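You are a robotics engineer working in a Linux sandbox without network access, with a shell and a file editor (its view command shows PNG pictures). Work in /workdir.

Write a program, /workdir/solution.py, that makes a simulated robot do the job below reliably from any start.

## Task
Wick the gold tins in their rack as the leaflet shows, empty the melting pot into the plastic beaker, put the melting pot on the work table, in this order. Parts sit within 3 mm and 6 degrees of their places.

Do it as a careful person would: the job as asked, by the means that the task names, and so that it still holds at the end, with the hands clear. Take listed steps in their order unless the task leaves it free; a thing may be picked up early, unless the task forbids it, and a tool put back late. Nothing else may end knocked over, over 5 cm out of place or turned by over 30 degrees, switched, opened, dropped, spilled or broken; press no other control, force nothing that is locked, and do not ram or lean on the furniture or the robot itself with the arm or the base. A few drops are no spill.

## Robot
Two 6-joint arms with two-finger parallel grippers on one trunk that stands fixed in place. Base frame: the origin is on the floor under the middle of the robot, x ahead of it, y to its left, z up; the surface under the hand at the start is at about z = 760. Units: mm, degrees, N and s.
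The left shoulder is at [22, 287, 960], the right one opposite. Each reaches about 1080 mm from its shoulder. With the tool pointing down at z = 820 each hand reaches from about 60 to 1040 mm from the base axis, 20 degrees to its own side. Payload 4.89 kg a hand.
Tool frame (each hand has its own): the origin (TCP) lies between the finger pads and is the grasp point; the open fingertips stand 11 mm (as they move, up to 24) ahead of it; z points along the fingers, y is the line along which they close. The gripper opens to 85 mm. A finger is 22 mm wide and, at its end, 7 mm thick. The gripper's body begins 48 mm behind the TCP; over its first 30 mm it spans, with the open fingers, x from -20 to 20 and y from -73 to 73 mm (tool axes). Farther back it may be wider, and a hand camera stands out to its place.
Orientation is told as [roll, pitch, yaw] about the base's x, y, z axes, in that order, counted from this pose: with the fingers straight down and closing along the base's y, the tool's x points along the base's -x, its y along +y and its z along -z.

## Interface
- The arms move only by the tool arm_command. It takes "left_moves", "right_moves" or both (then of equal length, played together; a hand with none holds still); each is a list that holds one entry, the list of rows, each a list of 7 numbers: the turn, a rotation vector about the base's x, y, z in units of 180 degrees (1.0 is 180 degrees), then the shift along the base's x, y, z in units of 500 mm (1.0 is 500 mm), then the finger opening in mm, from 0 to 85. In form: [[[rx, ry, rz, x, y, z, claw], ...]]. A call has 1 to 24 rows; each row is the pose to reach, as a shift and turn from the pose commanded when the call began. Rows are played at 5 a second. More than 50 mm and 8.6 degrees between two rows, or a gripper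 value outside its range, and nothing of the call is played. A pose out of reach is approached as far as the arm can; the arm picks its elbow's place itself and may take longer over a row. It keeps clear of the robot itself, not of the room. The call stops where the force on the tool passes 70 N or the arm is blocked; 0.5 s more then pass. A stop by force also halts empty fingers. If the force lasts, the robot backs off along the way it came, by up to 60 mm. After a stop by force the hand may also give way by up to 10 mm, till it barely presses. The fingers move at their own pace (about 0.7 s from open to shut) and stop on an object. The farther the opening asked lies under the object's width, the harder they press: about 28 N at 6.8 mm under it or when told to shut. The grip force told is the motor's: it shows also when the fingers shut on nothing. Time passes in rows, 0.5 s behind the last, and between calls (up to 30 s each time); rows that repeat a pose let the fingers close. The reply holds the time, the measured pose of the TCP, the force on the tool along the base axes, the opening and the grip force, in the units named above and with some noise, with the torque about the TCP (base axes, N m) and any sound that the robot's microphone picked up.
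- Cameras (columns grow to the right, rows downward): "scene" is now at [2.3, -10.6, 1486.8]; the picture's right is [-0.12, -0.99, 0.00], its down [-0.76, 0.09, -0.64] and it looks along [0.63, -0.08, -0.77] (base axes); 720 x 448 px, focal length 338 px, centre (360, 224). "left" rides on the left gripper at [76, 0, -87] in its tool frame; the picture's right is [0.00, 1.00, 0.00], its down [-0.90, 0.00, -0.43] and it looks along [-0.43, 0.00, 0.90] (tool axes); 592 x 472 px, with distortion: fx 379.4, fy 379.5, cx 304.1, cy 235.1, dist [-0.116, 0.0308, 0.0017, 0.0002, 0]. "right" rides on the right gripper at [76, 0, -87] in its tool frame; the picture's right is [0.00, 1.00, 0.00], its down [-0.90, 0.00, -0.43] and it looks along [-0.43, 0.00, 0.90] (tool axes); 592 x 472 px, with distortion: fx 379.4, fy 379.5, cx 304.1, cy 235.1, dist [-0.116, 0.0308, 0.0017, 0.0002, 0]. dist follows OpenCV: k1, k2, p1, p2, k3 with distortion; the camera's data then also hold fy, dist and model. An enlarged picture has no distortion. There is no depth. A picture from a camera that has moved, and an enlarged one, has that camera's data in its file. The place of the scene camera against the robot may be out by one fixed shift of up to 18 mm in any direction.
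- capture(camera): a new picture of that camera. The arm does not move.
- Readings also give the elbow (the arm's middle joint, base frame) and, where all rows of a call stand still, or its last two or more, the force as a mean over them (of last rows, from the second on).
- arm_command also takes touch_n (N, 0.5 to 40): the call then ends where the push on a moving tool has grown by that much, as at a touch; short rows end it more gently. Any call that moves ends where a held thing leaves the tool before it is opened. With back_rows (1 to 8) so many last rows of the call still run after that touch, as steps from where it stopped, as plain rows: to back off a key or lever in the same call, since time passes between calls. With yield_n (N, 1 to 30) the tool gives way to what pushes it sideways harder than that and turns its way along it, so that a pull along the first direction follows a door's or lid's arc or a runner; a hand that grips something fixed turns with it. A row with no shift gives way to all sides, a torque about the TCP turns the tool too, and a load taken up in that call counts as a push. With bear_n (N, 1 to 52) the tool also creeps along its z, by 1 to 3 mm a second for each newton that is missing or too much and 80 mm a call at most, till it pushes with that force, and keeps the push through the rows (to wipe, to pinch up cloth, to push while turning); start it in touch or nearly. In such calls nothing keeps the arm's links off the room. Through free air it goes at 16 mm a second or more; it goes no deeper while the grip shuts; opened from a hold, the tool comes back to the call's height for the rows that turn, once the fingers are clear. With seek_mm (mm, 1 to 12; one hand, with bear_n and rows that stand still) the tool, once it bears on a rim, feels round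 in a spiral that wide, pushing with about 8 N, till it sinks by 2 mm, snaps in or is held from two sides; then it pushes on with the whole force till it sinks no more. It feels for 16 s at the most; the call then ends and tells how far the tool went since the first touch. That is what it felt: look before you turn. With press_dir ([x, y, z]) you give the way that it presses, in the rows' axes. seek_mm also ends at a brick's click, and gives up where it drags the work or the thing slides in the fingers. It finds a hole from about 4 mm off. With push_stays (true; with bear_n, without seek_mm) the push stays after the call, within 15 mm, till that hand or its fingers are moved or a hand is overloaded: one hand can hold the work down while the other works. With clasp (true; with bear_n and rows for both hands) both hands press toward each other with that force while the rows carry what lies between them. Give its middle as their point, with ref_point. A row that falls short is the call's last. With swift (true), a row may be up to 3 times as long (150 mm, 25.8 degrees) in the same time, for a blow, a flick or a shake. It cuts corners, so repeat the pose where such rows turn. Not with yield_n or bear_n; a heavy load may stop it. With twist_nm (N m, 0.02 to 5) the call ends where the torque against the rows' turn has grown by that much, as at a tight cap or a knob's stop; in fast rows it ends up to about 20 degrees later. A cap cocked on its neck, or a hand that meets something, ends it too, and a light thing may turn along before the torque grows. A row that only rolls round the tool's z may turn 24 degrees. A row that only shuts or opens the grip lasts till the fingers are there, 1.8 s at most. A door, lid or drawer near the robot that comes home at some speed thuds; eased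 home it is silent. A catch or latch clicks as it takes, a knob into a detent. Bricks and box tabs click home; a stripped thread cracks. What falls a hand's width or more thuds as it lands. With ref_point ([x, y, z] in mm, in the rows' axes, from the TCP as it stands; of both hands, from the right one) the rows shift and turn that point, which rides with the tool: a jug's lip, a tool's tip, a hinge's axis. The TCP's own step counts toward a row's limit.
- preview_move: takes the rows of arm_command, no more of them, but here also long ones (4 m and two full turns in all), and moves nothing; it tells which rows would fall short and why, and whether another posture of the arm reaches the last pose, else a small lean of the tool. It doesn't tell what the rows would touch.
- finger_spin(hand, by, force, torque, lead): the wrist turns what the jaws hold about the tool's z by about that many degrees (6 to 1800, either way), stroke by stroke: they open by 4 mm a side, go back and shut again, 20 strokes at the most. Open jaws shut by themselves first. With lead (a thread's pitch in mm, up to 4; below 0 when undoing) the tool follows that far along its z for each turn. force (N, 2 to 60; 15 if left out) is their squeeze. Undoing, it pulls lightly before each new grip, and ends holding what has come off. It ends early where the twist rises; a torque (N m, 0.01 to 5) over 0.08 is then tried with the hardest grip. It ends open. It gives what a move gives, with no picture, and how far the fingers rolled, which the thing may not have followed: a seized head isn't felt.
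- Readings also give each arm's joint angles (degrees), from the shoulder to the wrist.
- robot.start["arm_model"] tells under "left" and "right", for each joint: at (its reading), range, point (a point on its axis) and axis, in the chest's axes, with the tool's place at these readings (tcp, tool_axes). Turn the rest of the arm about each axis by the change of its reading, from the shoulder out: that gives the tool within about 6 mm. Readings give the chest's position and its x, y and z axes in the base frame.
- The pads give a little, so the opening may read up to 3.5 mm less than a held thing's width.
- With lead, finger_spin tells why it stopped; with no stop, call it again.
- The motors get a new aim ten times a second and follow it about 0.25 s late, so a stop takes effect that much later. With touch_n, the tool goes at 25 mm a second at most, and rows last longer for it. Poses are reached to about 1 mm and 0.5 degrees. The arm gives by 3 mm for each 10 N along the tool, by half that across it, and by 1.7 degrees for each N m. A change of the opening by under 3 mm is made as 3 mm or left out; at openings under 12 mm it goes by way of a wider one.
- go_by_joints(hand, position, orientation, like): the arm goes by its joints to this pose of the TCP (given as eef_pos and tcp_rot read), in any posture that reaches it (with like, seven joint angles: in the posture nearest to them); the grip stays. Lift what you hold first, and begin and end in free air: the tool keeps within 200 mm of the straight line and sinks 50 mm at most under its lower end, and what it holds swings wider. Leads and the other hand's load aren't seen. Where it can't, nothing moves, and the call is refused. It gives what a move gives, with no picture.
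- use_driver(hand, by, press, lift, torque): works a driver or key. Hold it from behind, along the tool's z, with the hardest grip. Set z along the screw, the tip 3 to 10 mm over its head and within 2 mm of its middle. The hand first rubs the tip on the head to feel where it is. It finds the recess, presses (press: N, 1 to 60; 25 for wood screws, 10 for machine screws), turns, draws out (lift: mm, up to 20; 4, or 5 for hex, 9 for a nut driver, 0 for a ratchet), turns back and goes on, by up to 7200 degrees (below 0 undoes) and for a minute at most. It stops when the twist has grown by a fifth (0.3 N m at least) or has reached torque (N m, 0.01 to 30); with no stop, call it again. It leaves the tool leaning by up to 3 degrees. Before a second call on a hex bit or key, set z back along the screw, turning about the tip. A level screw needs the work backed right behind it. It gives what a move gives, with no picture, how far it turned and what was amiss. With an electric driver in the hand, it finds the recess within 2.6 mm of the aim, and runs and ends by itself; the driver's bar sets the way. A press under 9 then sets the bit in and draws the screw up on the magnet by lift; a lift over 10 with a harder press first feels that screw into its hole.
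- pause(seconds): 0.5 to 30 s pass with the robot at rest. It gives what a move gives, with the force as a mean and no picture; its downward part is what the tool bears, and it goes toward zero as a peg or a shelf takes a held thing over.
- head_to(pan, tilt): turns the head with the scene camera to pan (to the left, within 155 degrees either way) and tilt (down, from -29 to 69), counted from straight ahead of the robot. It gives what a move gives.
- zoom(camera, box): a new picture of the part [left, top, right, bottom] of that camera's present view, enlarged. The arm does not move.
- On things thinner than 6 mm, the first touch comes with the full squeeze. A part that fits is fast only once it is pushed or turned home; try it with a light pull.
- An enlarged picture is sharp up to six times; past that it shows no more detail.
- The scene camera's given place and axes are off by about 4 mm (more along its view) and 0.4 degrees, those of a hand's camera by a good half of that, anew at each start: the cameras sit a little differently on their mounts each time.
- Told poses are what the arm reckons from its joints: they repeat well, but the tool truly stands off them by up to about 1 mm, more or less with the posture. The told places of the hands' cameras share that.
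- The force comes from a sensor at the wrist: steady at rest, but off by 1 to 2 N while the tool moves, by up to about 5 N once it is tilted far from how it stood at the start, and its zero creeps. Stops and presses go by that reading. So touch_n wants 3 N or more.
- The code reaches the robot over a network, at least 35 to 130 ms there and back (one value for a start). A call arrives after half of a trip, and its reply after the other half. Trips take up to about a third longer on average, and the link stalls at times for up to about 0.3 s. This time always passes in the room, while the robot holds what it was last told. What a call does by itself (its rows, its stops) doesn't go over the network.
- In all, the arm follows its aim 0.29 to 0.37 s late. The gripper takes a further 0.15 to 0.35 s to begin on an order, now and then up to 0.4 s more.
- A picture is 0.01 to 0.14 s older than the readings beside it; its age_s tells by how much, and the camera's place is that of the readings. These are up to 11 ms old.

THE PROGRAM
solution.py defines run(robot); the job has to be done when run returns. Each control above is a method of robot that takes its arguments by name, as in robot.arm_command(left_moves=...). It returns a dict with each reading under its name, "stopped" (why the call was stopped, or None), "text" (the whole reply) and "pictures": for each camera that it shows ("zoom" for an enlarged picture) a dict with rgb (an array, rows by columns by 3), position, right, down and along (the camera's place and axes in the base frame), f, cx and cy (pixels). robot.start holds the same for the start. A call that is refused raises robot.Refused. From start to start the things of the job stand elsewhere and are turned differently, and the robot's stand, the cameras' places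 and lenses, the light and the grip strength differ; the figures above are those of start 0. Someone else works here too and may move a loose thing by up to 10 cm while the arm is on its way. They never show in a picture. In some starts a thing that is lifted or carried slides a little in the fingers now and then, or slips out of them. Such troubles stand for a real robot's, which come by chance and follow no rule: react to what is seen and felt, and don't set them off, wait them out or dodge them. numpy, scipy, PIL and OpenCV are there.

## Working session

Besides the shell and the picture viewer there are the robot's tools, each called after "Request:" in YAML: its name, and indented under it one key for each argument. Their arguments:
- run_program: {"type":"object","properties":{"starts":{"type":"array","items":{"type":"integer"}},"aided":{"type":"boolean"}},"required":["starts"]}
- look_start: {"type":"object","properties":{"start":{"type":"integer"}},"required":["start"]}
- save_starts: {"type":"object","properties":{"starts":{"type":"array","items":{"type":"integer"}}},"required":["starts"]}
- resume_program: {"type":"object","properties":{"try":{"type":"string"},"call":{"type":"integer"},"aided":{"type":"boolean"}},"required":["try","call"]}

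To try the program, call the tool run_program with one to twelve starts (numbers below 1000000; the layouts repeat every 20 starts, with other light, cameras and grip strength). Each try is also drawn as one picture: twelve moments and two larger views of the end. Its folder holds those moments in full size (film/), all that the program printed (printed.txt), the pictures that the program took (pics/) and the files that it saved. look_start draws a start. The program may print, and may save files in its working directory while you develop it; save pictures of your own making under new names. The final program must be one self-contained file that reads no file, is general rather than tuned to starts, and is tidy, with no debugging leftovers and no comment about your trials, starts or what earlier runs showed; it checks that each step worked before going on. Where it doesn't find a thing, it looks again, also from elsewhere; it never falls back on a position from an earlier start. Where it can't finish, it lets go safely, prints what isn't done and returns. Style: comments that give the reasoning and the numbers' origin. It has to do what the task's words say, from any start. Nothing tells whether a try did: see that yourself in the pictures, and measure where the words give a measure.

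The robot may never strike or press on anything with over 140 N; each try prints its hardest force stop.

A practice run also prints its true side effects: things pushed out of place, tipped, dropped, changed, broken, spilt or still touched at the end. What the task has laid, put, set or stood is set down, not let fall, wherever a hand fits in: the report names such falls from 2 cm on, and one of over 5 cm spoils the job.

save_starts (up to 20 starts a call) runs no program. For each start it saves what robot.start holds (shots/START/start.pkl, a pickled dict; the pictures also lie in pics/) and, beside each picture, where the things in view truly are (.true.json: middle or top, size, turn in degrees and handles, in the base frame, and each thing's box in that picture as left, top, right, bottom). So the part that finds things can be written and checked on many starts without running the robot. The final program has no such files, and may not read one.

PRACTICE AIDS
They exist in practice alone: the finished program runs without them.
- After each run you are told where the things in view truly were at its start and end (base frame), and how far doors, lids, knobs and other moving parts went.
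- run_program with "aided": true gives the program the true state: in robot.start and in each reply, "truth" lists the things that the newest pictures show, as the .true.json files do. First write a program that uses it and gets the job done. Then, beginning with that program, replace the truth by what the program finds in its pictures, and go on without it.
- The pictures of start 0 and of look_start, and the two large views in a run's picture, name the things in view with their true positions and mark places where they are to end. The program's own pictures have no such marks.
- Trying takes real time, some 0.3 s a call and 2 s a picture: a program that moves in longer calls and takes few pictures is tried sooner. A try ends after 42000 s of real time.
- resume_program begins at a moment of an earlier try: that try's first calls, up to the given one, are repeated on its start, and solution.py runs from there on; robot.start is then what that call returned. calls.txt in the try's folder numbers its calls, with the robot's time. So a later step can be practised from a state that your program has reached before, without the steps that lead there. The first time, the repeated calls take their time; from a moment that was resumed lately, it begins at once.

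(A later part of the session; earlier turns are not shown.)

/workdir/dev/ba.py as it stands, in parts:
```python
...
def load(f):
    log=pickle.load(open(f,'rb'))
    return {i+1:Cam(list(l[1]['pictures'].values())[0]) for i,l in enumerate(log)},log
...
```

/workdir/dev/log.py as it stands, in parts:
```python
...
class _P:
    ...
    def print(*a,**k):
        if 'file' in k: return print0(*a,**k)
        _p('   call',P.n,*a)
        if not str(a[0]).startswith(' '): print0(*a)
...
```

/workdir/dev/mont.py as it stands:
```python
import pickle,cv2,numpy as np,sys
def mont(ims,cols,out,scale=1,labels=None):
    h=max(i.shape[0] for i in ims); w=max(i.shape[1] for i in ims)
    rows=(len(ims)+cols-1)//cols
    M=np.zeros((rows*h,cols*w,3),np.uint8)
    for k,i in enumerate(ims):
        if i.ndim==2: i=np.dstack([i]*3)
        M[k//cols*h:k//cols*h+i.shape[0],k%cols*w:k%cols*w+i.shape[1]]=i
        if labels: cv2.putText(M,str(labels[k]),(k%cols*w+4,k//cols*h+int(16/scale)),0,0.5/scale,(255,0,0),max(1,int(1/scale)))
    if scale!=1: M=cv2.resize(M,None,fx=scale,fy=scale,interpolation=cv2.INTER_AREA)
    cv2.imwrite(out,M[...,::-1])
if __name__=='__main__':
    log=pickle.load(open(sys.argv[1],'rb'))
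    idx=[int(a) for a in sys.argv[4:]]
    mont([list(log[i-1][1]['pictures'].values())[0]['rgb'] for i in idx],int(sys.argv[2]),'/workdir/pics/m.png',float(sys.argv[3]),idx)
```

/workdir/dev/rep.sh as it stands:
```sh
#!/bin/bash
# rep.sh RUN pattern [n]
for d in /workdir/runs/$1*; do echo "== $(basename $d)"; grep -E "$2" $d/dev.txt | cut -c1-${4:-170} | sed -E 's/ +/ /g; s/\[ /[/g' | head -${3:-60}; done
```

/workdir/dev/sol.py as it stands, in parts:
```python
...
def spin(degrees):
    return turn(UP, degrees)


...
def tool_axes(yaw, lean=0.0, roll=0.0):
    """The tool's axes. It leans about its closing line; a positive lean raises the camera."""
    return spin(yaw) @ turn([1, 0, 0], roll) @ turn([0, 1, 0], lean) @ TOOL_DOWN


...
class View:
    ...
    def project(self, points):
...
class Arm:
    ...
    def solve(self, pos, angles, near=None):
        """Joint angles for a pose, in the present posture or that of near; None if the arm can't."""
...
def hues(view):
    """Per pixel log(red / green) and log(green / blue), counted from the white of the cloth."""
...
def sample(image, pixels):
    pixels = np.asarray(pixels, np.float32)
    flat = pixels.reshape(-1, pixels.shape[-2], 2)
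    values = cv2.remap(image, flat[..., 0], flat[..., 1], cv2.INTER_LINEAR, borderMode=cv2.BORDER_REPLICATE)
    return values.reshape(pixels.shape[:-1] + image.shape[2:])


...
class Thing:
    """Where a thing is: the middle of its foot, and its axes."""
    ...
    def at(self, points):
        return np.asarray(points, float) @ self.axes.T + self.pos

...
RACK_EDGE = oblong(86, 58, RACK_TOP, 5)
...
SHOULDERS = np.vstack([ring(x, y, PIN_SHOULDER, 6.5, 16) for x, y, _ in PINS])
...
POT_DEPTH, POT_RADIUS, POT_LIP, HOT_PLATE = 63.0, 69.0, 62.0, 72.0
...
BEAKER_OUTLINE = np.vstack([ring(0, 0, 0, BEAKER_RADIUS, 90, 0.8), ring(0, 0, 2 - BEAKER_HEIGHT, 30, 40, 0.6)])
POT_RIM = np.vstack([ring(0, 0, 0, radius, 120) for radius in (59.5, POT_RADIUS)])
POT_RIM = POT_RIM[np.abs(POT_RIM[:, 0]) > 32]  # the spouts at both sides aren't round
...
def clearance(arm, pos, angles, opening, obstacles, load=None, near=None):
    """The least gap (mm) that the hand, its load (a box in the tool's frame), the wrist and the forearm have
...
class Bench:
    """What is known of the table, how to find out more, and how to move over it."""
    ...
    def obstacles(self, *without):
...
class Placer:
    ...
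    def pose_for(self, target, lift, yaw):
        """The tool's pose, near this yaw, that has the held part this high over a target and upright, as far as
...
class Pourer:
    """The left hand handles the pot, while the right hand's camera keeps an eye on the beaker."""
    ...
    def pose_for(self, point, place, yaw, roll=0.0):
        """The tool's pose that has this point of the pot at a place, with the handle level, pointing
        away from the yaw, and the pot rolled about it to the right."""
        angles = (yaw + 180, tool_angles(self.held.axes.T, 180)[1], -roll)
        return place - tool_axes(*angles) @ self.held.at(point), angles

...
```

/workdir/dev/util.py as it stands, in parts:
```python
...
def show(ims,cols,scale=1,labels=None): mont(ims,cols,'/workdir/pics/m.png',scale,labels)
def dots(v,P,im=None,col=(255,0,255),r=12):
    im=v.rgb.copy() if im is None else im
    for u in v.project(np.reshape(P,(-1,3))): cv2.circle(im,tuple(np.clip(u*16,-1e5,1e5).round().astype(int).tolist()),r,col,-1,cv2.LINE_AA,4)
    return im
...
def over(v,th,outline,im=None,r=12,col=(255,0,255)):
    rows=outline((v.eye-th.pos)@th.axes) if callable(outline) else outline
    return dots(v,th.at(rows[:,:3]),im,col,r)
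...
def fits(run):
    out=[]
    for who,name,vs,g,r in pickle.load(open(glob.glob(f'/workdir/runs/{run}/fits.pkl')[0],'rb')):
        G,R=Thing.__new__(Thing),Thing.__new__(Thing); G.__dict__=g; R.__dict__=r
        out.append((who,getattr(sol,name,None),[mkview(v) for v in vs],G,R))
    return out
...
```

Request:
run_program:
  starts: [0,7,13,15,16,19,4,9]
  aided: true

```text
start 0: the program ran to its end; ended at 629 s after 330 calls; force stops 0; side effects: none; picture: runs/026_start0/film.png
truly, at the start (base frame, mm): wicking rack middle [471.0, -126.0, 790.0], turned 137.0 degrees; gold tealight tin middle [491.0, 116.0, 773.0], turned -90.0 degrees; gold tealight tin middle [512.0, 23.0, 773.0], turned -125.0 degrees; gold tealight tin middle [432.0, 132.0, 773.0], turned -157.0 degrees; gold tealight tin middle [419.0, 44.0, 773.0], turned -90.0 degrees; tabbed wick middle [540.0, -317.0, 780.0], turned -88.0 degrees; tabbed wick middle [359.0, -425.0, 780.0], turned -7.0 degrees; tabbed wick middle [362.0, -381.0, 780.0], turned 40.0 degrees; tabbed wick middle [360.0, -296.0, 780.0], turned 105.0 degrees; wick bar middle [455.0, -335.0, 779.0], turned -90.0 degrees; wick bar middle [505.0, -335.0, 779.0], turned -90.0 degrees; melting pot middle [760.0, 220.0, 864.0], turned -110.0 degrees; plastic beaker middle [740.0, 40.0, 816.0], turned 63.0 degrees; work table top [765.0, -422.0, 760.0], turned -90.0 degrees; tin board middle [455.0, 80.0, 764.0], turned -90.0 degrees; wicking leaflet middle [526.0, -664.0, 893.0], turned -81.0 degrees
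truly, at the end (base frame, mm): wicking rack middle [471.0, -126.0, 790.0], turned 138.0 degrees; gold tealight tin middle [427.0, -128.0, 781.0], turned -90.0 degrees; gold tealight tin middle [473.0, -170.0, 781.0], turned -64.0 degrees; gold tealight tin middle [469.0, -82.0, 781.0], turned -162.0 degrees; gold tealight tin middle [514.0, -124.0, 781.0], turned 165.0 degrees; tabbed wick middle [427.0, -128.0, 793.0], turned -88.0 degrees; tabbed wick middle [473.0, -170.0, 793.0], turned -7.0 degrees; tabbed wick middle [514.0, -125.0, 793.0], turned 40.0 degrees; tabbed wick middle [469.0, -83.0, 793.0], turned 105.0 degrees; wick bar middle [491.0, -103.0, 800.0], turned -42.0 degrees; wick bar middle [450.0, -150.0, 800.0], turned -42.0 degrees; melting pot middle [629.0, -181.0, 792.0], turned -170.0 degrees; plastic beaker middle [740.0, 40.0, 816.0], turned 63.0 degrees; work table top [765.0, -422.0, 760.0], turned -90.0 degrees; wicking leaflet middle [526.0, -664.0, 893.0], turned -81.0 degrees; empty tealight tin middle [749.0, 478.0, 870.0], turned -107.0 degrees
truly, parts that move: heat dial turns from 0 (shut) to 180 (open) degrees: 0 at the start, 0 to 0 on the way, 0 at the end; power strip switch turns from -12 (shut) to 12 (open) degrees: 12 at the start, 12 to 12 on the way, 12 at the end

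start 7: the program ran to its end; ended at 679 s after 351 calls; force stops 0; side effects: none; picture: runs/026_start7/film.png
truly, at the start (base frame, mm): wicking rack middle [577.0, 39.0, 790.0], turned -86.0 degrees; gold tealight tin middle [511.0, 260.0, 773.0], turned -90.0 degrees; gold tealight tin middle [511.0, 188.0, 773.0], turned -90.0 degrees; gold tealight tin middle [439.0, 261.0, 773.0], turned -90.0 degrees; gold tealight tin middle [428.0, 202.0, 773.0], turned 88.0 degrees; tabbed wick middle [445.0, -119.0, 784.0], turned -90.0 degrees; tabbed wick middle [588.0, -158.0, 780.0], turned 18.0 degrees; tabbed wick middle [445.0, -207.0, 784.0], turned -90.0 degrees; tabbed wick middle [460.0, -83.0, 780.0], turned 103.0 degrees; wick bar middle [505.0, -185.0, 779.0], turned -90.0 degrees; wick bar middle [555.0, -185.0, 779.0], turned -90.0 degrees; melting pot middle [819.0, 370.0, 864.0], turned -110.0 degrees; plastic beaker middle [742.0, 174.0, 816.0], turned 115.0 degrees; work table top [815.0, -272.0, 760.0], turned -90.0 degrees; tin board middle [475.0, 225.0, 764.0], turned -90.0 degrees; wick board middle [500.0, -185.0, 767.0], turned -90.0 degrees
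truly, at the end (base frame, mm): wicking rack middle [577.0, 39.0, 790.0], turned -86.0 degrees; gold tealight tin middle [606.0, 72.0, 781.0], turned -90.0 degrees; gold tealight tin middle [610.0, 9.0, 781.0], turned -60.0 degrees; gold tealight tin middle [544.0, 67.0, 781.0], turned -90.0 degrees; gold tealight tin middle [549.0, 6.0, 781.0], turned 164.0 degrees; tabbed wick middle [610.0, 10.0, 793.0], turned 18.0 degrees; tabbed wick middle [548.0, 6.0, 793.0], turned -90.0 degrees; wick bar middle [546.0, 37.0, 800.0], turned -86.0 degrees; wick bar middle [607.0, 41.0, 800.0], turned -86.0 degrees; melting pot middle [601.0, -160.0, 792.0], turned -90.0 degrees; plastic beaker middle [742.0, 174.0, 816.0], turned 115.0 degrees; work table top [815.0, -272.0, 760.0], turned -90.0 degrees; wicking leaflet middle [584.0, -506.0, 893.0], turned -92.0 degrees; power strip switch middle [658.0, 511.0, 790.0], turned to 12.0 degrees (shut -12.0, open 12.0)
truly, parts that move: power strip switch turns from -12 (shut) to 12 (open) degrees: 12 at the start, 12 to 12 on the way, 12 at the end; heat dial turns from 0 (shut) to 180 (open) degrees: 0 at the start, 0 to 0 on the way, 0 at the end

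start 13: the program ran to its end; ended at 644 s after 340 calls; force stops 0; side effects: none; picture: runs/026_start13/film.png
truly, at the start (base frame, mm): wicking rack middle [530.0, -109.0, 790.0], turned -101.0 degrees; gold tealight tin middle [512.0, 129.0, 773.0], turned -88.0 degrees; gold tealight tin middle [514.0, 57.0, 773.0], turned -88.0 degrees; gold tealight tin middle [440.0, 127.0, 773.0], turned -88.0 degrees; gold tealight tin middle [448.0, 36.0, 773.0], turned 90.0 degrees; tabbed wick middle [432.0, -248.0, 784.0], turned -89.0 degrees; tabbed wick middle [592.0, -250.0, 780.0], turned -139.0 degrees; tabbed wick middle [433.0, -336.0, 784.0], turned -89.0 degrees; tabbed wick middle [594.0, -396.0, 780.0], turned 102.0 degrees; wick bar middle [492.0, -314.0, 779.0], turned -89.0 degrees; wick bar middle [542.0, -313.0, 779.0], turned -89.0 degrees; melting pot middle [824.0, 224.0, 864.0], turned -108.0 degrees; plastic beaker middle [691.0, 26.0, 805.0], turned 139.0 degrees; work table top [815.0, -422.0, 760.0], turned -90.0 degrees; wick board middle [487.0, -314.0, 767.0], turned -89.0 degrees; tin board middle [477.0, 92.0, 764.0], turned -88.0 degrees
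truly, at the end (base frame, mm): wicking rack middle [530.0, -109.0, 790.0], turned -101.0 degrees; gold tealight tin middle [567.0, -84.0, 781.0], turned -88.0 degrees; gold tealight tin middle [494.0, -134.0, 781.0], turned -14.0 degrees; gold tealight tin middle [506.0, -73.0, 781.0], turned -88.0 degrees; gold tealight tin middle [555.0, -145.0, 781.0], turned 105.0 degrees; tabbed wick middle [567.0, -85.0, 793.0], turned -89.0 degrees; tabbed wick middle [554.0, -146.0, 793.0], turned -89.0 degrees; wick bar middle [561.0, -114.0, 800.0], turned -100.0 degrees; wick bar middle [499.0, -103.0, 800.0], turned -101.0 degrees; melting pot middle [582.0, -265.0, 792.0], turned -90.0 degrees; plastic beaker middle [691.0, 26.0, 805.0], turned 139.0 degrees; work table top [815.0, -422.0, 760.0], turned -90.0 degrees; wicking leaflet middle [616.0, -664.0, 893.0], turned -88.0 degrees; wick board middle [487.0, -314.0, 767.0], turned -89.0 degrees; power strip switch middle [660.0, 361.0, 790.0], turned to 12.0 degrees (shut -12.0, open 12.0); empty tealight tin middle [799.0, 478.0, 870.0], turned -107.0 degrees
truly, parts that move: power strip switch turns from -12 (shut) to 12 (open) degrees: 12 at the start, 12 to 12 on the way, 12 at the end; heat dial turns from 0 (shut) to 180 (open) degrees: 0 at the start, 0 to 0 on the way, 0 at the end

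start 15: the program ran to its end; ended at 642 s after 346 calls; force stops 0; side effects: melting pot is still touched; picture: runs/026_start15/film.png
truly, at the start (base frame, mm): wicking rack middle [440.0, -12.0, 790.0], turned -81.0 degrees; gold tealight tin middle [465.0, 218.0, 773.0], turned -95.0 degrees; gold tealight tin middle [459.0, 146.0, 773.0], turned -95.0 degrees; gold tealight tin middle [393.0, 224.0, 773.0], turned -95.0 degrees; gold tealight tin middle [371.0, 141.0, 773.0], turned 98.0 degrees; tabbed wick middle [337.0, -135.0, 780.0], turned 12.0 degrees; tabbed wick middle [307.0, -235.0, 780.0], turned 164.0 degrees; tabbed wick middle [375.0, -135.0, 780.0], turned 15.0 degrees; tabbed wick middle [319.0, -334.0, 780.0], turned 13.0 degrees; wick bar middle [405.0, -235.0, 779.0], turned -90.0 degrees; wick bar middle [455.0, -235.0, 779.0], turned -90.0 degrees; melting pot middle [721.0, 322.0, 864.0], turned -110.0 degrees; plastic beaker middle [635.0, 116.0, 816.0], turned 5.0 degrees; work table top [715.0, -323.0, 760.0], turned -90.0 degrees; tin board middle [426.0, 185.0, 764.0], turned -95.0 degrees; wood slice coaster middle [658.0, 152.0, 765.0], turned -26.0 degrees
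truly, at the end (base frame, mm): wicking rack middle [440.0, -12.0, 790.0], turned -81.0 degrees; gold tealight tin middle [404.0, 14.0, 781.0], turned -95.0 degrees; gold tealight tin middle [414.0, -48.0, 781.0], turned -65.0 degrees; gold tealight tin middle [465.0, 22.0, 781.0], turned -96.0 degrees; gold tealight tin middle [475.0, -38.0, 781.0], turned 98.0 degrees; tabbed wick middle [475.0, -38.0, 793.0], turned 12.0 degrees; tabbed wick middle [405.0, 13.0, 793.0], turned 163.0 degrees; tabbed wick middle [413.0, -48.0, 793.0], turned 13.0 degrees; wick bar middle [409.0, -17.0, 800.0], turned -81.0 degrees; wick bar middle [471.0, -8.0, 800.0], turned -81.0 degrees; melting pot middle [621.0, 199.0, 927.0], turned -111.0 degrees; plastic beaker middle [635.0, 116.0, 816.0], turned 5.0 degrees; work table top [715.0, -323.0, 760.0], turned -90.0 degrees; wood slice coaster middle [658.0, 152.0, 765.0], turned -26.0 degrees; tin board middle [426.0, 185.0, 764.0], turned -95.0 degrees; heat dial middle [725.0, 248.0, 782.0], turned to 0.0 degrees (shut 0.0, open 180.0)
truly, parts that move: power strip switch turns from -12 (shut) to 12 (open) degrees: 12 at the start, 12 to 12 on the way, 12 at the end; heat dial turns from 0 (shut) to 180 (open) degrees: 0 at the start, 0 to 0 on the way, 0 at the end
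raise NoWay(f"the {arm.name} arm has no clear way")
<run_path>.NoWay: the left arm has no clear way

start 16: the program ran to its end; ended at 661 s after 353 calls; force stops 0; side effects: none; picture: runs/026_start16/film.png
truly, at the start (base frame, mm): wicking rack middle [471.0, 80.0, 790.0], turned 141.0 degrees; gold tealight tin middle [475.0, 322.0, 773.0], turned -85.0 degrees; gold tealight tin middle [482.0, 250.0, 773.0], turned -85.0 degrees; gold tealight tin middle [381.0, 331.0, 773.0], turned 68.0 degrees; gold tealight tin middle [410.0, 243.0, 773.0], turned -85.0 degrees; tabbed wick middle [357.0, -116.0, 780.0], turned 160.0 degrees; tabbed wick middle [395.0, -113.0, 784.0], turned -90.0 degrees; tabbed wick middle [389.0, -238.0, 780.0], turned -83.0 degrees; tabbed wick middle [395.0, -201.0, 784.0], turned -90.0 degrees; wick bar middle [455.0, -135.0, 779.0], turned -90.0 degrees; wick bar middle [505.0, -135.0, 779.0], turned -90.0 degrees; melting pot middle [787.0, 423.0, 864.0], turned -101.0 degrees; plastic beaker middle [602.0, 244.0, 805.0], turned 145.0 degrees; work table top [765.0, -223.0, 760.0], turned -90.0 degrees; wick board middle [450.0, -135.0, 767.0], turned -90.0 degrees
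truly, at the end (base frame, mm): wicking rack middle [471.0, 80.0, 790.0], turned 141.0 degrees; gold tealight tin middle [427.0, 75.0, 781.0], turned -86.0 degrees; gold tealight tin middle [476.0, 36.0, 781.0], turned -115.0 degrees; gold tealight tin middle [466.0, 123.0, 781.0], turned 68.0 degrees; gold tealight tin middle [515.0, 84.0, 781.0], turned -159.0 degrees; tabbed wick middle [514.0, 85.0, 793.0], turned 160.0 degrees; wick bar middle [491.0, 104.0, 800.0], turned -38.0 degrees; wick bar middle [451.0, 56.0, 800.0], turned -39.0 degrees; melting pot middle [566.0, -54.0, 792.0], turned -80.0 degrees; plastic beaker middle [602.0, 244.0, 805.0], turned 145.0 degrees; work table top [765.0, -223.0, 760.0], turned -90.0 degrees; wicking leaflet middle [560.0, -458.0, 893.0], turned -87.0 degrees; power strip switch middle [606.0, 536.0, 790.0], turned to 12.0 degrees (shut -12.0, open 12.0); tin board middle [442.0, 282.0, 764.0], turned -85.0 degrees; hot plate plug middle [686.0, 548.0, 790.0], turned -82.0 degrees
truly, parts that move: power strip switch turns from -12 (shut) to 12 (open) degrees: 12 at the start, 12 to 12 on the way, 12 at the end

start 19: the program ran to its end; ended at 733 s after 365 calls; force stops 0; side effects: none; picture: runs/026_start19/film.png
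truly, at the start (base frame, mm): wicking rack middle [466.0, 33.0, 790.0], turned -128.0 degrees; gold tealight tin middle [511.0, 289.0, 773.0], turned 3.0 degrees; gold tealight tin middle [536.0, 182.0, 773.0], turned -13.0 degrees; gold tealight tin middle [457.0, 273.0, 773.0], turned -92.0 degrees; gold tealight tin middle [478.0, 200.0, 773.0], turned -15.0 degrees; tabbed wick middle [542.0, -236.0, 780.0], turned -79.0 degrees; tabbed wick middle [403.0, -168.0, 784.0], turned -94.0 degrees; tabbed wick middle [363.0, -238.0, 780.0], turned -37.0 degrees; tabbed wick middle [363.0, -278.0, 780.0], turned -54.0 degrees; wick bar middle [462.0, -194.0, 779.0], turned -94.0 degrees; wick bar middle [512.0, -197.0, 779.0], turned -94.0 degrees; melting pot middle [781.0, 375.0, 864.0], turned -100.0 degrees; plastic beaker middle [664.0, 215.0, 805.0], turned 97.0 degrees; work table top [765.0, -272.0, 760.0], turned -90.0 degrees; tin board middle [492.0, 236.0, 764.0], turned -92.0 degrees; wick board middle [457.0, -193.0, 767.0], turned -94.0 degrees
truly, at the end (base frame, mm): wicking rack middle [466.0, 33.0, 790.0], turned -128.0 degrees; gold tealight tin middle [461.0, 77.0, 781.0], turned 33.0 degrees; gold tealight tin middle [472.0, -10.0, 781.0], turned -13.0 degrees; gold tealight tin middle [510.0, 39.0, 781.0], turned -87.0 degrees; gold tealight tin middle [423.0, 28.0, 781.0], turned -30.0 degrees; tabbed wick middle [510.0, 38.0, 793.0], turned -37.0 degrees; wick bar middle [441.0, 52.0, 800.0], turned -128.0 degrees; wick bar middle [491.0, 14.0, 800.0], turned -128.0 degrees; melting pot middle [601.0, -90.0, 792.0], turned -71.0 degrees; plastic beaker middle [664.0, 215.0, 805.0], turned 97.0 degrees; work table top [765.0, -272.0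, 760.0], turned -90.0 degrees; wicking leaflet middle [561.0, -520.0, 893.0], turned -91.0 degrees; power strip switch middle [599.0, 487.0, 790.0], turned to 12.0 degrees (shut -12.0, open 12.0); hot plate plug middle [679.0, 500.0, 790.0], turned -81.0 degrees; power strip middle [643.0, 494.0, 774.0], turned -81.0 degrees; empty tealight tin middle [775.0, 556.0, 868.0], turned -93.0 degrees
truly, parts that move: power strip switch turns from -12 (shut) to 12 (open) degrees: 12 at the start, 12 to 12 on the way, 12 at the end; heat dial turns from 0 (shut) to 180 (open) degrees: 0 at the start, 0 to 0 on the way, 0 at the end

start 4: the program ran to its end; ended at 661 s after 330 calls; force stops 0; side effects: none; picture: runs/026_start4/film.png
truly, at the start (base frame, mm): wicking rack middle [606.0, -53.0, 790.0], turned 13.0 degrees; gold tealight tin middle [596.0, 174.0, 773.0], turned -98.0 degrees; gold tealight tin middle [590.0, 117.0, 773.0], turned 67.0 degrees; gold tealight tin middle [525.0, 184.0, 773.0], turned -98.0 degrees; gold tealight tin middle [507.0, 123.0, 773.0], turned 129.0 degrees; tabbed wick middle [457.0, -176.0, 780.0], turned -158.0 degrees; tabbed wick middle [459.0, -235.0, 780.0], turned -1.0 degrees; tabbed wick middle [644.0, -156.0, 780.0], turned 9.0 degrees; tabbed wick middle [456.0, -290.0, 780.0], turned -114.0 degrees; wick bar middle [555.0, -235.0, 779.0], turned -90.0 degrees; wick bar middle [605.0, -235.0, 779.0], turned -90.0 degrees; melting pot middle [876.0, 326.0, 864.0], turned -106.0 degrees; plastic beaker middle [733.0, 152.0, 805.0], turned 167.0 degrees; work table top [865.0, -322.0, 760.0], turned -90.0 degrees; power strip switch middle [706.0, 454.0, 790.0], turned to 12.0 degrees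 (shut -12.0, open 12.0); tin board middle [556.0, 143.0, 764.0], turned -98.0 degrees
truly, at the end (base frame, mm): wicking rack middle [606.0, -53.0, 790.0], turned 13.0 degrees; gold tealight tin middle [569.0, -30.0, 781.0], turned -173.0 degrees; gold tealight tin middle [582.0, -90.0, 781.0], turned 66.0 degrees; gold tealight tin middle [629.0, -16.0, 781.0], turned -99.0 degrees; gold tealight tin middle [642.0, -76.0, 781.0], turned 129.0 degrees; tabbed wick middle [628.0, -15.0, 793.0], turned -159.0 degrees; tabbed wick middle [643.0, -76.0, 793.0], turned -1.0 degrees; tabbed wick middle [568.0, -29.0, 793.0], turned 9.0 degrees; tabbed wick middle [582.0, -90.0, 793.0], turned -114.0 degrees; wick bar middle [612.0, -82.0, 800.0], turned 13.0 degrees; wick bar middle [599.0, -22.0, 800.0], turned 13.0 degrees; melting pot middle [656.0, -176.0, 792.0], turned -80.0 degrees; plastic beaker middle [733.0, 152.0, 805.0], turned 167.0 degrees; work table top [865.0, -322.0, 760.0], turned -90.0 degrees; wicking leaflet middle [573.0, -568.0, 893.0], turned -98.0 degrees
truly, parts that move: power strip switch turns from -12 (shut) to 12 (open) degrees: 12 at the start, 12 to 12 on the way, 12 at the end; heat dial turns from 0 (shut) to 180 (open) degrees: 0 at the start, 0 to 0 on the way, 0 at the end

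start 9: the program ran to its end; ended at 636 s after 329 calls; force stops 0; side effects: none; picture: runs/026_start9/film.png
truly, at the start (base frame, mm): wicking rack middle [601.0, -120.0, 790.0], turned -95.0 degrees; gold tealight tin middle [537.0, 119.0, 773.0], turned -93.0 degrees; gold tealight tin middle [533.0, 47.0, 773.0], turned -93.0 degrees; gold tealight tin middle [465.0, 123.0, 773.0], turned -93.0 degrees; gold tealight tin middle [461.0, 51.0, 773.0], turned -93.0 degrees; tabbed wick middle [591.0, -337.0, 780.0], turned -126.0 degrees; tabbed wick middle [445.0, -313.0, 784.0], turned -90.0 degrees; tabbed wick middle [406.0, -337.0, 780.0], turned 84.0 degrees; tabbed wick middle [410.0, -418.0, 780.0], turned 27.0 degrees; wick bar middle [505.0, -335.0, 779.0], turned -90.0 degrees; wick bar middle [555.0, -335.0, 779.0], turned -90.0 degrees; melting pot middle [839.0, 220.0, 864.0], turned -101.0 degrees; plastic beaker middle [635.0, 44.0, 805.0], turned -78.0 degrees; work table top [815.0, -422.0, 760.0], turned -90.0 degrees; tin board middle [499.0, 85.0, 764.0], turned -93.0 degrees; power strip switch middle [659.0, 333.0, 790.0], turned to 12.0 degrees (shut -12.0, open 12.0)
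truly, at the end (base frame, mm): wicking rack middle [601.0, -120.0, 790.0], turned -95.0 degrees; gold tealight tin middle [634.0, -92.0, 781.0], turned -48.0 degrees; gold tealight tin middle [628.0, -153.0, 781.0], turned -84.0 degrees; gold tealight tin middle [573.0, -86.0, 781.0], turned -92.0 degrees; gold tealight tin middle [567.0, -148.0, 781.0], turned -90.0 degrees; tabbed wick middle [572.0, -87.0, 793.0], turned -126.0 degrees; tabbed wick middle [634.0, -92.0, 793.0], turned -90.0 degrees; tabbed wick middle [628.0, -154.0, 793.0], turned 84.0 degrees; tabbed wick middle [567.0, -148.0, 793.0], turned 27.0 degrees; wick bar middle [569.0, -117.0, 800.0], turned -95.0 degrees; wick bar middle [631.0, -123.0, 800.0], turned -95.0 degrees; melting pot middle [608.0, -273.0, 792.0], turned -100.0 degrees; plastic beaker middle [635.0, 44.0, 805.0], turned -78.0 degrees; work table top [815.0, -422.0, 760.0], turned -90.0 degrees; wick board middle [500.0, -335.0, 767.0], turned -90.0 degrees; wicking leaflet middle [625.0, -678.0, 893.0], turned -90.0 degrees
truly, parts that move: power strip switch turns from -12 (shut) to 12 (open) degrees: 12 at the start, 12 to 12 on the way, 12 at the end
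```

```bash
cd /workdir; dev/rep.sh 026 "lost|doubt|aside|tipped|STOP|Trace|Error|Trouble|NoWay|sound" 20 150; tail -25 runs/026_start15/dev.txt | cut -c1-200
```

```text
== 026_start0
== 026_start13
== 026_start15
 call 89 lost there is no tin between the fingers [392.9 223.6 867.1]
Traceback (most recent call last):
<run_path>.NoWay: the left arm has no clear way
== 026_start16
== 026_start19
 call 70 t155 STOP stopped in row 11 (left hand): the held thing left the tool; the commanded pose is now the measured one
 call 70 lost the left hand lost its load [508.8 38.3 867. ]
 call 162 t335 STOP stopped in row 6 (right hand): the held thing left the tool; the commanded pose is now the measured one
 call 162 lost the right hand lost its load [541.6 -233.8 871. ]
== 026_start4
== 026_start7
 call 144 t291 STOP stopped in row 8 (right hand): the held thing left the tool; the commanded pose is now the measured one
 call 144 lost the right hand lost its load [445.8 -119.2 883.3]
== 026_start9
385 t637 measure_held POT_RIM [ 40.     3.7  109.97] d [ 2.09  2.06 -5.13] rot [ 0.1 -0.6 -0. ] s0.22
386 t637 measure_held POT_RIM [ 54.62   2.95 103.69] d [-0.13  1.31 -4.11] rot [-0.5 -1.9  0. ] s0.28
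387 t637 measure_held POT_RIM [ 31.99   1.31 113.77] d [-0.08 -0.33 -3.15] rot [-0.1  0.4  0. ] s0.38
388 t637 measure_held POT_RIM [ 27.81   0.16 114.62] d [ 1.67 -1.48 -3.83] rot [ 0.3 -0.3 -0. ] s0.36
389 t637 measure_held POT_RIM [ 17.74   4.   118.95] d [-0.39  2.36 -1.05] rot [ 0.5 -1.3  0. ] s0.37
390 t637 measure_held POT_RIM [  7.52   1.38 127.78] d [-2.51 -0.26  6.8 ] rot [-0.1  1.7  0. ] s0.41
   call 345   pot held [ 47.2  -0.  100.5] [181.2  64.7  -0.7] 0.675 33.6
   call 346   set plan 24.961689535766908 20 [ 617.20430973 -124.39419218  760.4150404 ] 62.9534912109375
Traceback (most recent call last):
  File "solution.py", line 1905, in run
    try: _run(P)
         ~~~~^^^
  File "solution.py", line 1865, in run
    pourer.set_down()
    ~~~~~~~~~~~~~~~^^
  File "solution.py", line 1826, in set_down
    self.carry(*self.pose_for([0, 0, 0], spot.pos + CARRY_LEVEL * UP, yaw))
    ~~~~~~~~~~^^^^^^^^^^^^^^^^^^^^^^^^^^^^^^^^^^^^^^^^^^^^^^^^^^^^^^^^^^^^^
  File "solution.py", line 1758, in carry
    self.bench.travel(self.arm, pos, angles, without=[self.bench.pot], step=12.0, turn_step=2.5)
    ~~~~~~~~~~~~~~~~~^^^^^^^^^^^^^^^^^^^^^^^^^^^^^^^^^^^^^^^^^^^^^^^^^^^^^^^^^^^^^^^^^^^^^^^^^^^
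  File "solution.py", line 1141, in travel
    raise NoWay(f"the {arm.name} arm has no clear way")
<run_path>.NoWay: the left arm has no clear way
```

```bash
cd /workdir && for d in runs/026*; do echo -n "$(basename $d) "; grep "stands" $d/dev.txt | sed -E 's/.*stands (.)[a-z]* (-?[0-9]+) \(([0-9.]+), (np.float64\()?([0-9.]+).*/\1\3:\5/' | tr '\n' ' '; echo; done
```

```text
026_start0 F0.97:0.18 F0.97:0.39 F0.97:0.97 F0.96:0.55 T0.82:0.27 T0.82:0.32 F0.96:1.08 F0.94:0.5 T0.82:0.32 T0.82:0.58 T0.84:1.02 T0.82:0.61 
026_start13 F0.96:0.76 F0.97:0.7 F0.97:0.63 F0.97:0.56 F0.96:0.75 F0.96:0.7 T0.84:0.68 T0.85:0.77 T0.85:1.4 T0.84:0.65 T0.84:0.71 T0.82:0.77 
026_start15 F0.96:0.14 F0.96:0.9 F0.96:0.34 F0.99:0.78 T0.85:0.41 T0.91:0.87 F0.94:0.35 F0.94:0.79 T0.84:2.25 T0.99:0.96 T0.87:0.25 T0.85:0.94 
026_start16 F0.94:1.0 F0.94:0.64 F0.96:0.4 F0.97:0.21 T0.82:1.0 T0.81:0.7 F0.93:0.35 F0.99:0.21 T0.81:1.16 T0.82:0.64 T0.82:0.44 T0.82:0.31 
026_start19 F0.97:0.91 F0.97:0.33 F0.96:0.19 F0.99:0.91 F0.97:1.01 F0.97:0.36 T0.75:0.29 T0.79:0.93 T0.76:1.13 T0.76:0.48 T0.76:0.27 T0.82:0.95 
026_start4 F0.97:0.63 F0.96:0.34 F0.96:0.35 F0.96:0.55 F0.97:0.51 F0.96:0.26 T0.79:0.29 T0.81:0.42 T0.79:0.38 T0.82:0.33 T0.81:0.26 T0.79:0.28 
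026_start7 F0.97:0.62 F0.97:0.89 F0.97:0.92 F0.97:0.97 T0.87:0.73 T0.85:0.95 F0.97:0.85 F0.96:0.97 T0.85:0.72 T0.85:2.35 T0.87:1.04 T0.85:1.07 
026_start9 F0.97:0.54 F0.97:0.16 F0.96:0.51 F0.96:0.89 T0.88:0.52 T0.85:0.06 F0.97:0.46 F0.97:0.87 T0.88:1.49 T0.85:1.92 T0.84:0.57 T0.82:0.83 
```

```bash
cd /workdir && grep -B3 -E "stands True.*2\.[23]" runs/026_start15/dev.txt runs/026_start7/dev.txt | cut -c1-200; grep -E "rack \[" runs/026_start15/dev.txt | tail -14 | cut -c1-100; grep -E "spots|pour plan|pot held|pot grip|lower|set plan" runs/026_start15/dev.txt | cut -c1-250
cd dev; cat > t27.py <<'E'
from util import *
class R: pass
def bench_for(s):
    r=R(); r.start=pickle.load(open(f'/workdir/shots/{s%20}/start.pkl','rb')); return Bench(r)
def setarm(arm,m):
    arm.aim_pos,arm.angles,arm.pos,arm.axes,arm.joints,arm.opening=m[3],m[4],m[5],m[6],m[7],m[9]; arm.aim_axes=tool_axes(*arm.angles); arm.claw=0
if __name__=='__main__':
    b=bench_for(15); M=pickle.load(open('/workdir/runs/026_start15/moves.pkl','rb')); F=fits('026_start15')
    m=[m for m in M if m[1]=='left'][-1]; setarm(b.left,m); print(m[3],m[4],m[7])
    b.beaker=[f[4] for f in F if f[1] is BEAKER_OUTLINE][-1]; b.rack=Thing([440,-12,760],spin(-81))
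    p=Pourer(b); p.held=max([f[4] for f in F[-24:]],key=lambda t:t.support)
    pos,ang=p.pose_for([0,0,0],np.array([617,-124,760.4+195]),20); print(pos,ang)
    a=b.left
    for t in np.linspace(0,1,11):
        P,A=a.aim_pos+t*(pos-a.aim_pos),a.angles+t*(ang-a.angles)
        print(round(t,1),P,A,clearance(a,P,A,34,b.obstacles()),a.solve(P,A))
E
python3 t27.py
```

```text
runs/026_start15/dev.txt-305 t519 look_at_seat BAR_OUTLINE [410.06 -17.23 796.15] d [-0.06  0.34  0.6 ] rot [-0.  -1.6 -0.1] s0.97
runs/026_start15/dev.txt-   call 291   rack [438.68 -13.29 759.27] 98.9 0.91
runs/026_start15/dev.txt-311 t525 look_at_seat threaded_wick_outline [476.33 -38.68 772.77] d [2.21 0.41 0.  ] rot [0. 0. 0.] s0.84
runs/026_start15/dev.txt:   call 292   stands True 9 (0.84, np.float64(2.25))
--
runs/026_start7/dev.txt-   call 282   stands True 4 (0.85, np.float64(0.72))
runs/026_start7/dev.txt-   call 284   rack [575.    39.   759.48] 93.9 0.9
runs/026_start7/dev.txt-310 t523 look_at_seat threaded_wick_outline [606.05  71.42 772.98] d [ 2.26 -0.64  0.  ] rot [0. 0. 0.] s0.85
runs/026_start7/dev.txt:   call 285   stands True 4 (0.85, np.float64(2.35))
   call 233   rack [440.26 -12.79 759.41] 99.0 0.94
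   call 236   rack [440.6  -12.85 759.47] 99.0 0.92
   call 245   rack [440.48 -12.86 759.5 ] 99.0 0.97
   call 256   rack [440.82 -12.47 759.64] 99.0 0.76
   call 259   rack [440.31 -12.86 759.37] 99.0 0.91
   call 262   rack [440.63 -13.   759.62] 99.0 0.89
   call 265   rack [440.31 -12.85 759.64] 99.0 0.93
   call 268   rack [440.53 -12.71 759.49] 99.0 0.91
   call 277   rack [440.65 -12.8  759.81] 99.0 1.0
   call 288   rack [440.74 -12.73 759.56] 99.0 0.75
   call 291   rack [438.68 -13.29 759.27] 98.9 0.91
   call 294   rack [440.8  -12.78 759.24] 99.0 0.89
   call 297   rack [440.16 -12.87 759.62] 99.0 1.0
   call 300   rack [440.41 -12.79 759.44] 99.1 0.98
   call 308   spots [(array([ 587., -126.]), 73), (array([ 602., -127.]), 69), (array([ 574., -133.]), 67), (array([ 554., -148.]), 64)]
   call 323   pot grip 33.6 33.7 [0.48551313 0.14261874 0.14200235]
   call 326   pot held [ 45.5   0.6 100. ] [179.7  67.1  -0.1] 0.7875 33.6
   call 326   pour plan (np.float64(32.970604231375354), 92.48144617127642, np.int64(-20), 1)
   call 328   pot held [44.8  1.3 99.4] [181.4  68.1  -0.7] 0.69375 33.6
   call 345   pot held [ 47.2  -0.  100.5] [181.2  64.7  -0.7] 0.675 33.6
   call 346   set plan 24.961689535766908 20 [ 617.20430973 -124.39419218  760.4150404 ] 62.9534912109375
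[560.27 220.77 953.96] [160.    68.13  -0.1 ] [ -2.6   2.8   0.  126.5  15.8 -68.9  -8.9]
[ 512.64 -162.02  955.59] (200, np.float64(64.74910618109861), -0.0)
0.0 [560.27 220.77 953.96] [160.    68.13  -0.1 ] 85.37689672211373 [ -2.31   2.8    0.   126.56  15.91 -69.42  -8.78]
0.1 [555.51 182.49 954.12] [164.    67.79  -0.09] 73.39979217509054 [  8.2    4.7    0.   124.07  16.39 -82.82  -3.04]
0.2 [550.75 144.21 954.28] [168.    67.45  -0.08] 70.15505543643494 [ 17.94   8.03   0.   120.09  15.47 -95.49   2.24]
0.3 [545.98 105.93 954.45] [172.    67.12  -0.07] 69.62413721005589 [  26.65   12.37    0.    114.5    12.86 -107.17    7.42]
0.4 [541.22  67.65 954.61] [176.    66.78  -0.06] 73.51473462035139 [  34.03   17.45    0.    107.72    8.81 -117.41   12.78]
0.5 [536.46  29.37 954.77] [180.    66.44  -0.05] 86.39114926612676 [  40.2    23.11    0.     99.72    3.11 -126.3    18.62]
0.6 [531.69  -8.91 954.93] [184.    66.1   -0.04] 100.0 [  45.3    29.35    0.     90.44   -4.42 -133.91   25.2 ]
0.7 [526.93 -47.18 955.1 ] [188.    65.76  -0.03] 100.0 [  49.54   36.32    0.     79.6   -14.07 -140.32   32.81]
0.8 [522.16 -85.46 955.26] [192.    65.43  -0.02] 100.0 [  53.05   44.24    0.     66.8   -26.26 -145.55   41.77]
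0.9 [ 517.4  -123.74  955.42] [196.    65.09  -0.01] 100.0 [  55.95   53.59    0.     51.11  -41.57 -149.59   52.25]
1.0 [ 512.64 -162.02  955.59] [200.    64.75   0.  ] -inf None
```

```bash
cd /workdir/dev && cat > t28.py <<'E'
from util import *
ims=[]
for run,idx in (('026_start15',311),('026_start7',310)):
    F=fits(run); i=idx-1
    G=F[i-4:i+1]
    v=G[0][2][0]
    for g in G: print(g[3].pos,g[4].pos,round(g[4].support,2))
    t=max([g[4] for g in G],key=lambda t:t.support)
    im=over(v,t,np.vstack([RACK_EDGE,SHOULDERS]),r=14); ims.append(im)
    ims.append(over(F[idx][2][0],F[idx][4],threaded_wick_outline,r=14))
show(ims,2)
E
python3 t28.py
```

```text
[440.74 -12.73 759.56] [438.68 -13.29 759.27] 0.91
[443.24 -12.73 759.56] [440.55 -13.   759.42] 0.8
[438.24 -12.73 759.56] [438.67 -13.28 759.31] 0.89
[440.74 -10.23 759.56] [440.57 -13.   759.42] 0.8
[440.74 -15.23 759.56] [438.67 -13.28 759.31] 0.88
[576.58  39.19 759.98] [575.    39.   759.48] 0.9
[579.08  39.19 759.98] [576.77  39.18 759.6 ] 0.88
[574.08  39.19 759.98] [574.99  39.01 759.48] 0.89
[576.58  41.69 759.98] [575.91  39.13 759.7 ] 0.64
[576.58  36.69 759.98] [575.    39.01 759.48] 0.89
```

View /workdir/pics/m.png

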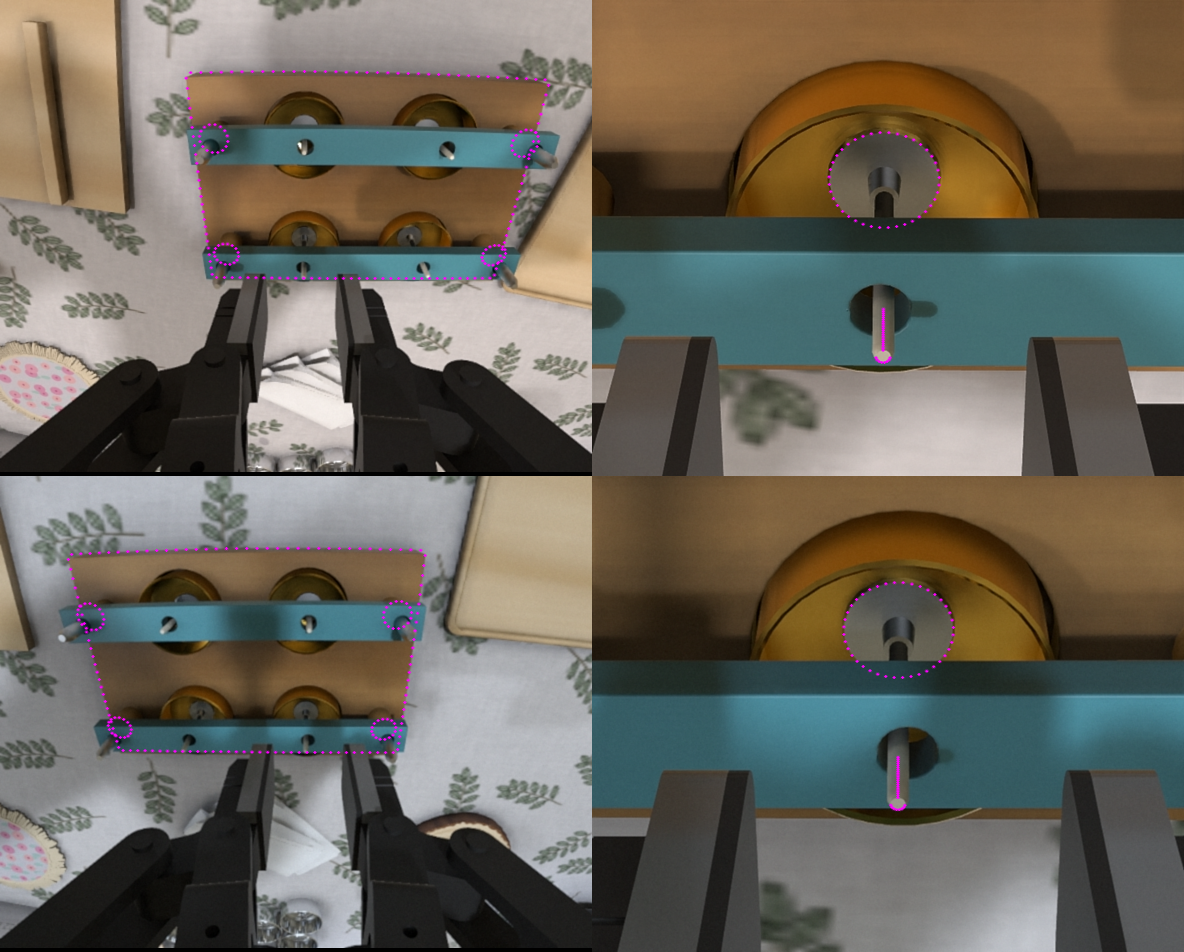

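```bash
cd /workdir/dev && ls ../runs/026_start0/pics | tail -24 | tr '\n' ' '; cat > t29.py <<'E'
from util import *
from PIL import Image
import sys
ims=[]
for s in (0,7,13,19):
    P=sorted(glob.glob(f'/workdir/runs/026_start{s}/pics/*.png'))
    L=[p for p in P if p.endswith('left.png')][-6:]
    R=[p for p in P if p.endswith('right.png')][-1:]
    for p in [L[1],L[2],R[0],L[3]]: ims.append(np.array(Image.open(p).convert('RGB')))
show(ims,4,.62)
E
python3 t29.py
```

```text
325_zoom.json 325_zoom.png 327_zoom.json 327_zoom.png 330_left.json 330_left.png 337_left.json 337_left.png 339_left.json 339_left.png 341_zoom.json 341_zoom.png 343_zoom.json 343_zoom.png 352_left.json 352_left.png 353_right.json 353_right.png 357_left.json 357_left.png 362_left.json 362_left.png 371_left.json 371_left.png 
```

View /workdir/pics/m.png

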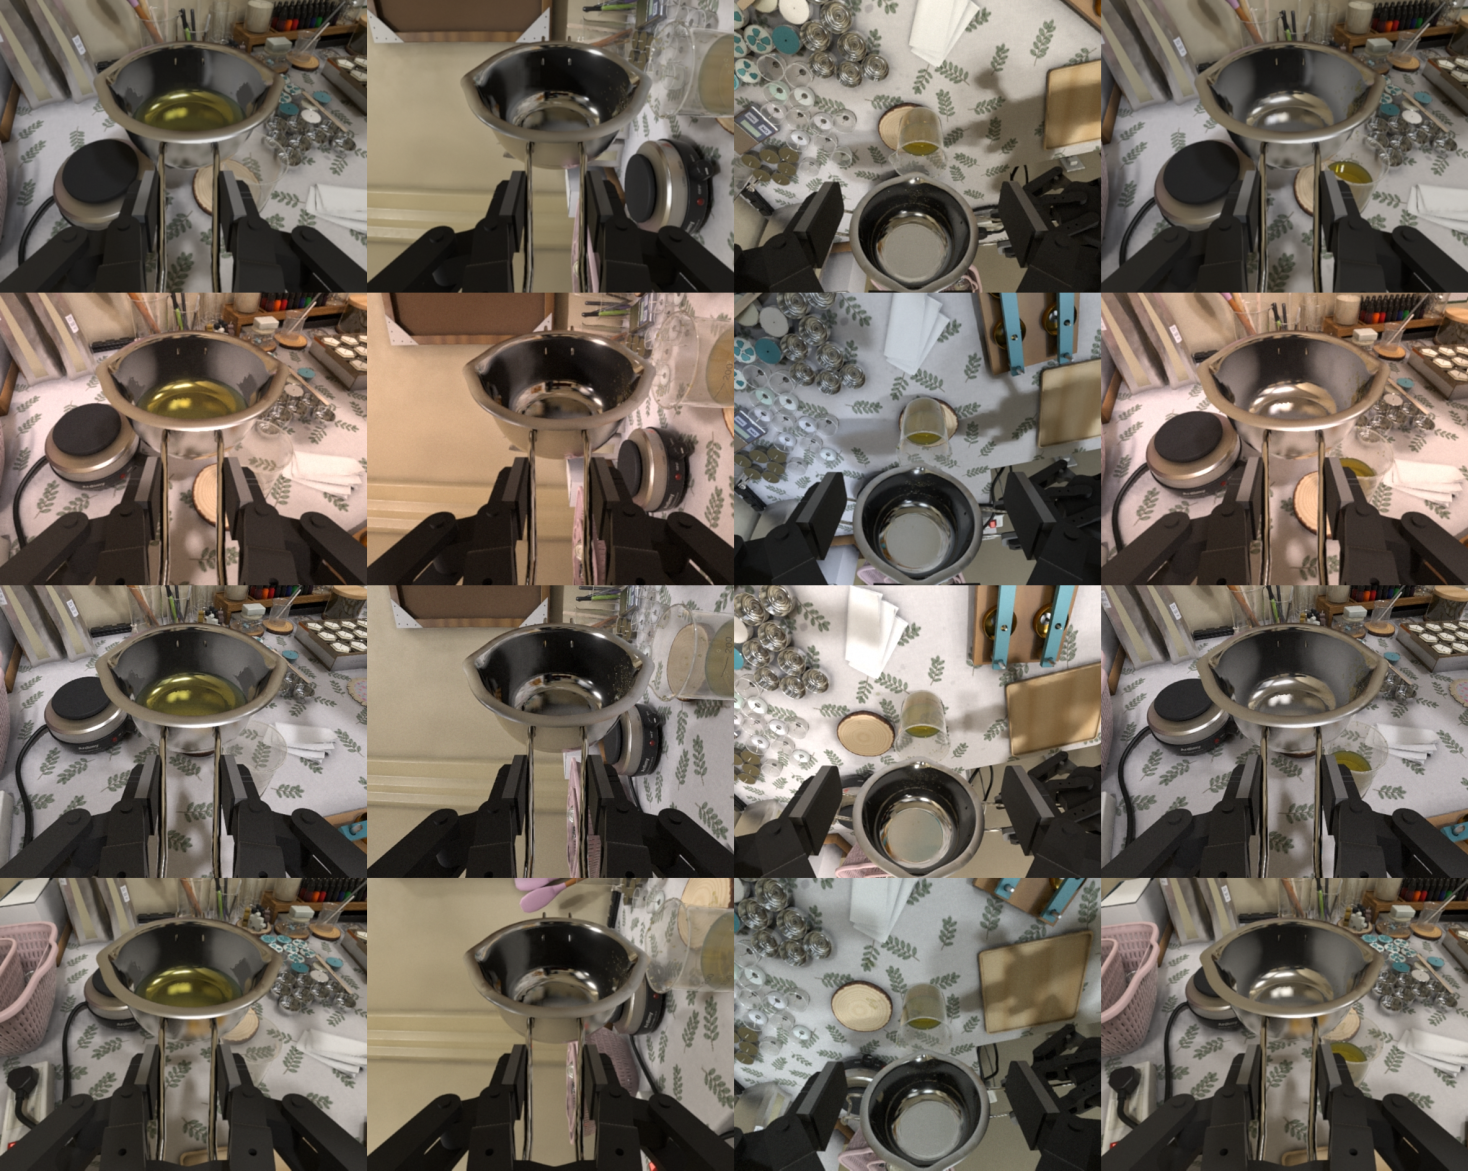

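```bash
cd /workdir/dev && cat > t30.py <<'E'
from util import *
ims=[]
for run in sorted(glob.glob('/workdir/runs/02[26]*')):
    run=run.split('/')[-1]; F=[f for f in fits(run) if f[1] is POT_RIM]
    groups={}
    for f in F: groups.setdefault(f[2][0].rgb.sum(),[]).append(f)
    out=[]
    for g in groups.values():
        f=max(g,key=lambda f:f[4].support); v,t=f[2][0],f[4]
        P=np.array([(x,y,4-POT_DEPTH) for x in range(14,35,2) for y in range(-16,17,2)],float)
        h=sample(hues(v),v.project(t.at(P))[None])[0]
        out.append((round(t.support,2),np.median(h,0).round(2).tolist(),round(float((h[:,1]>.55).mean()),2)))
        if len(ims)<8: ims.append(over(v,t,POT_RIM,dots(v,t.at(P),r=8),r=8))
    print(run,[(a,[round(x,2) for x in b],c) for a,b,c in out])
show(ims,4,.6)
E
python3 t30.py
```

```text
022_start1 [(0.86, [0.04, 0.6], 0.87), (0.86, [0.03, 0.55], 0.49), (0.71, [0.03, 0.09], 0.0), (0.84, [0.04, 0.12], 0.0)]
022_start3 [(0.74, [0.03, 0.63], 0.97), (0.78, [0.03, 0.58], 0.7), (0.74, [0.0, 0.01], 0.0), (0.81, [0.05, 0.16], 0.0)]
022_start4 []
022_start5 [(0.82, [0.04, 0.61], 0.95), (0.81, [0.04, 0.57], 0.62), (0.78, [0.04, 0.12], 0.0), (0.77, [0.04, 0.12], 0.0)]
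022_start6 [(0.88, [0.04, 0.6], 0.79), (0.81, [0.04, 0.56], 0.54), (0.77, [0.04, 0.12], 0.0), (0.74, [-0.01, 0.02], 0.0)]
022_start7 [(0.75, [0.05, 0.64], 0.95), (0.72, [0.03, 0.57], 0.66), (0.65, [0.02, 0.05], 0.0), (0.74, [0.02, 0.05], 0.0)]
026_start0 [(0.81, [0.04, 0.66], 1.0), (0.77, [0.03, 0.62], 0.96), (0.61, [0.02, 0.07], 0.0), (0.66, [0.04, 0.09], 0.0)]
026_start13 [(0.82, [0.03, 0.62], 0.93), (0.74, [0.04, 0.58], 0.7), (0.72, [0.05, 0.13], 0.0), (0.67, [0.01, 0.04], 0.0)]
026_start15 [(0.79, [0.03, 0.61], 0.82), (0.69, [0.02, 0.55], 0.5), (0.68, [0.06, 0.14], 0.0)]
026_start16 [(0.85, [0.04, 0.77], 1.0), (0.83, [0.03, 0.77], 1.0), (0.76, [0.02, 0.06], 0.0), (0.69, [0.02, 0.07], 0.0)]
026_start19 [(0.81, [0.03, 0.64], 0.99), (0.84, [0.02, 0.7], 0.99), (0.71, [0.02, 0.07], 0.0), (0.78, [0.05, 0.14], 0.0)]
026_start4 [(0.84, [0.04, 0.66], 1.0), (0.85, [0.03, 0.63], 0.96), (0.81, [0.04, 0.11], 0.0), (0.69, [0.04, 0.14], 0.0)]
026_start7 [(0.67, [0.08, 0.64], 0.97), (0.74, [0.03, 0.56], 0.64), (0.7, [0.06, 0.13], 0.0), (0.68, [0.02, 0.05], 0.0)]
026_start9 [(0.88, [0.03, 0.68], 1.0), (0.85, [0.03, 0.63], 0.99), (0.84, [0.01, 0.06], 0.0), (0.8, [0.03, 0.11], 0.0)]
```

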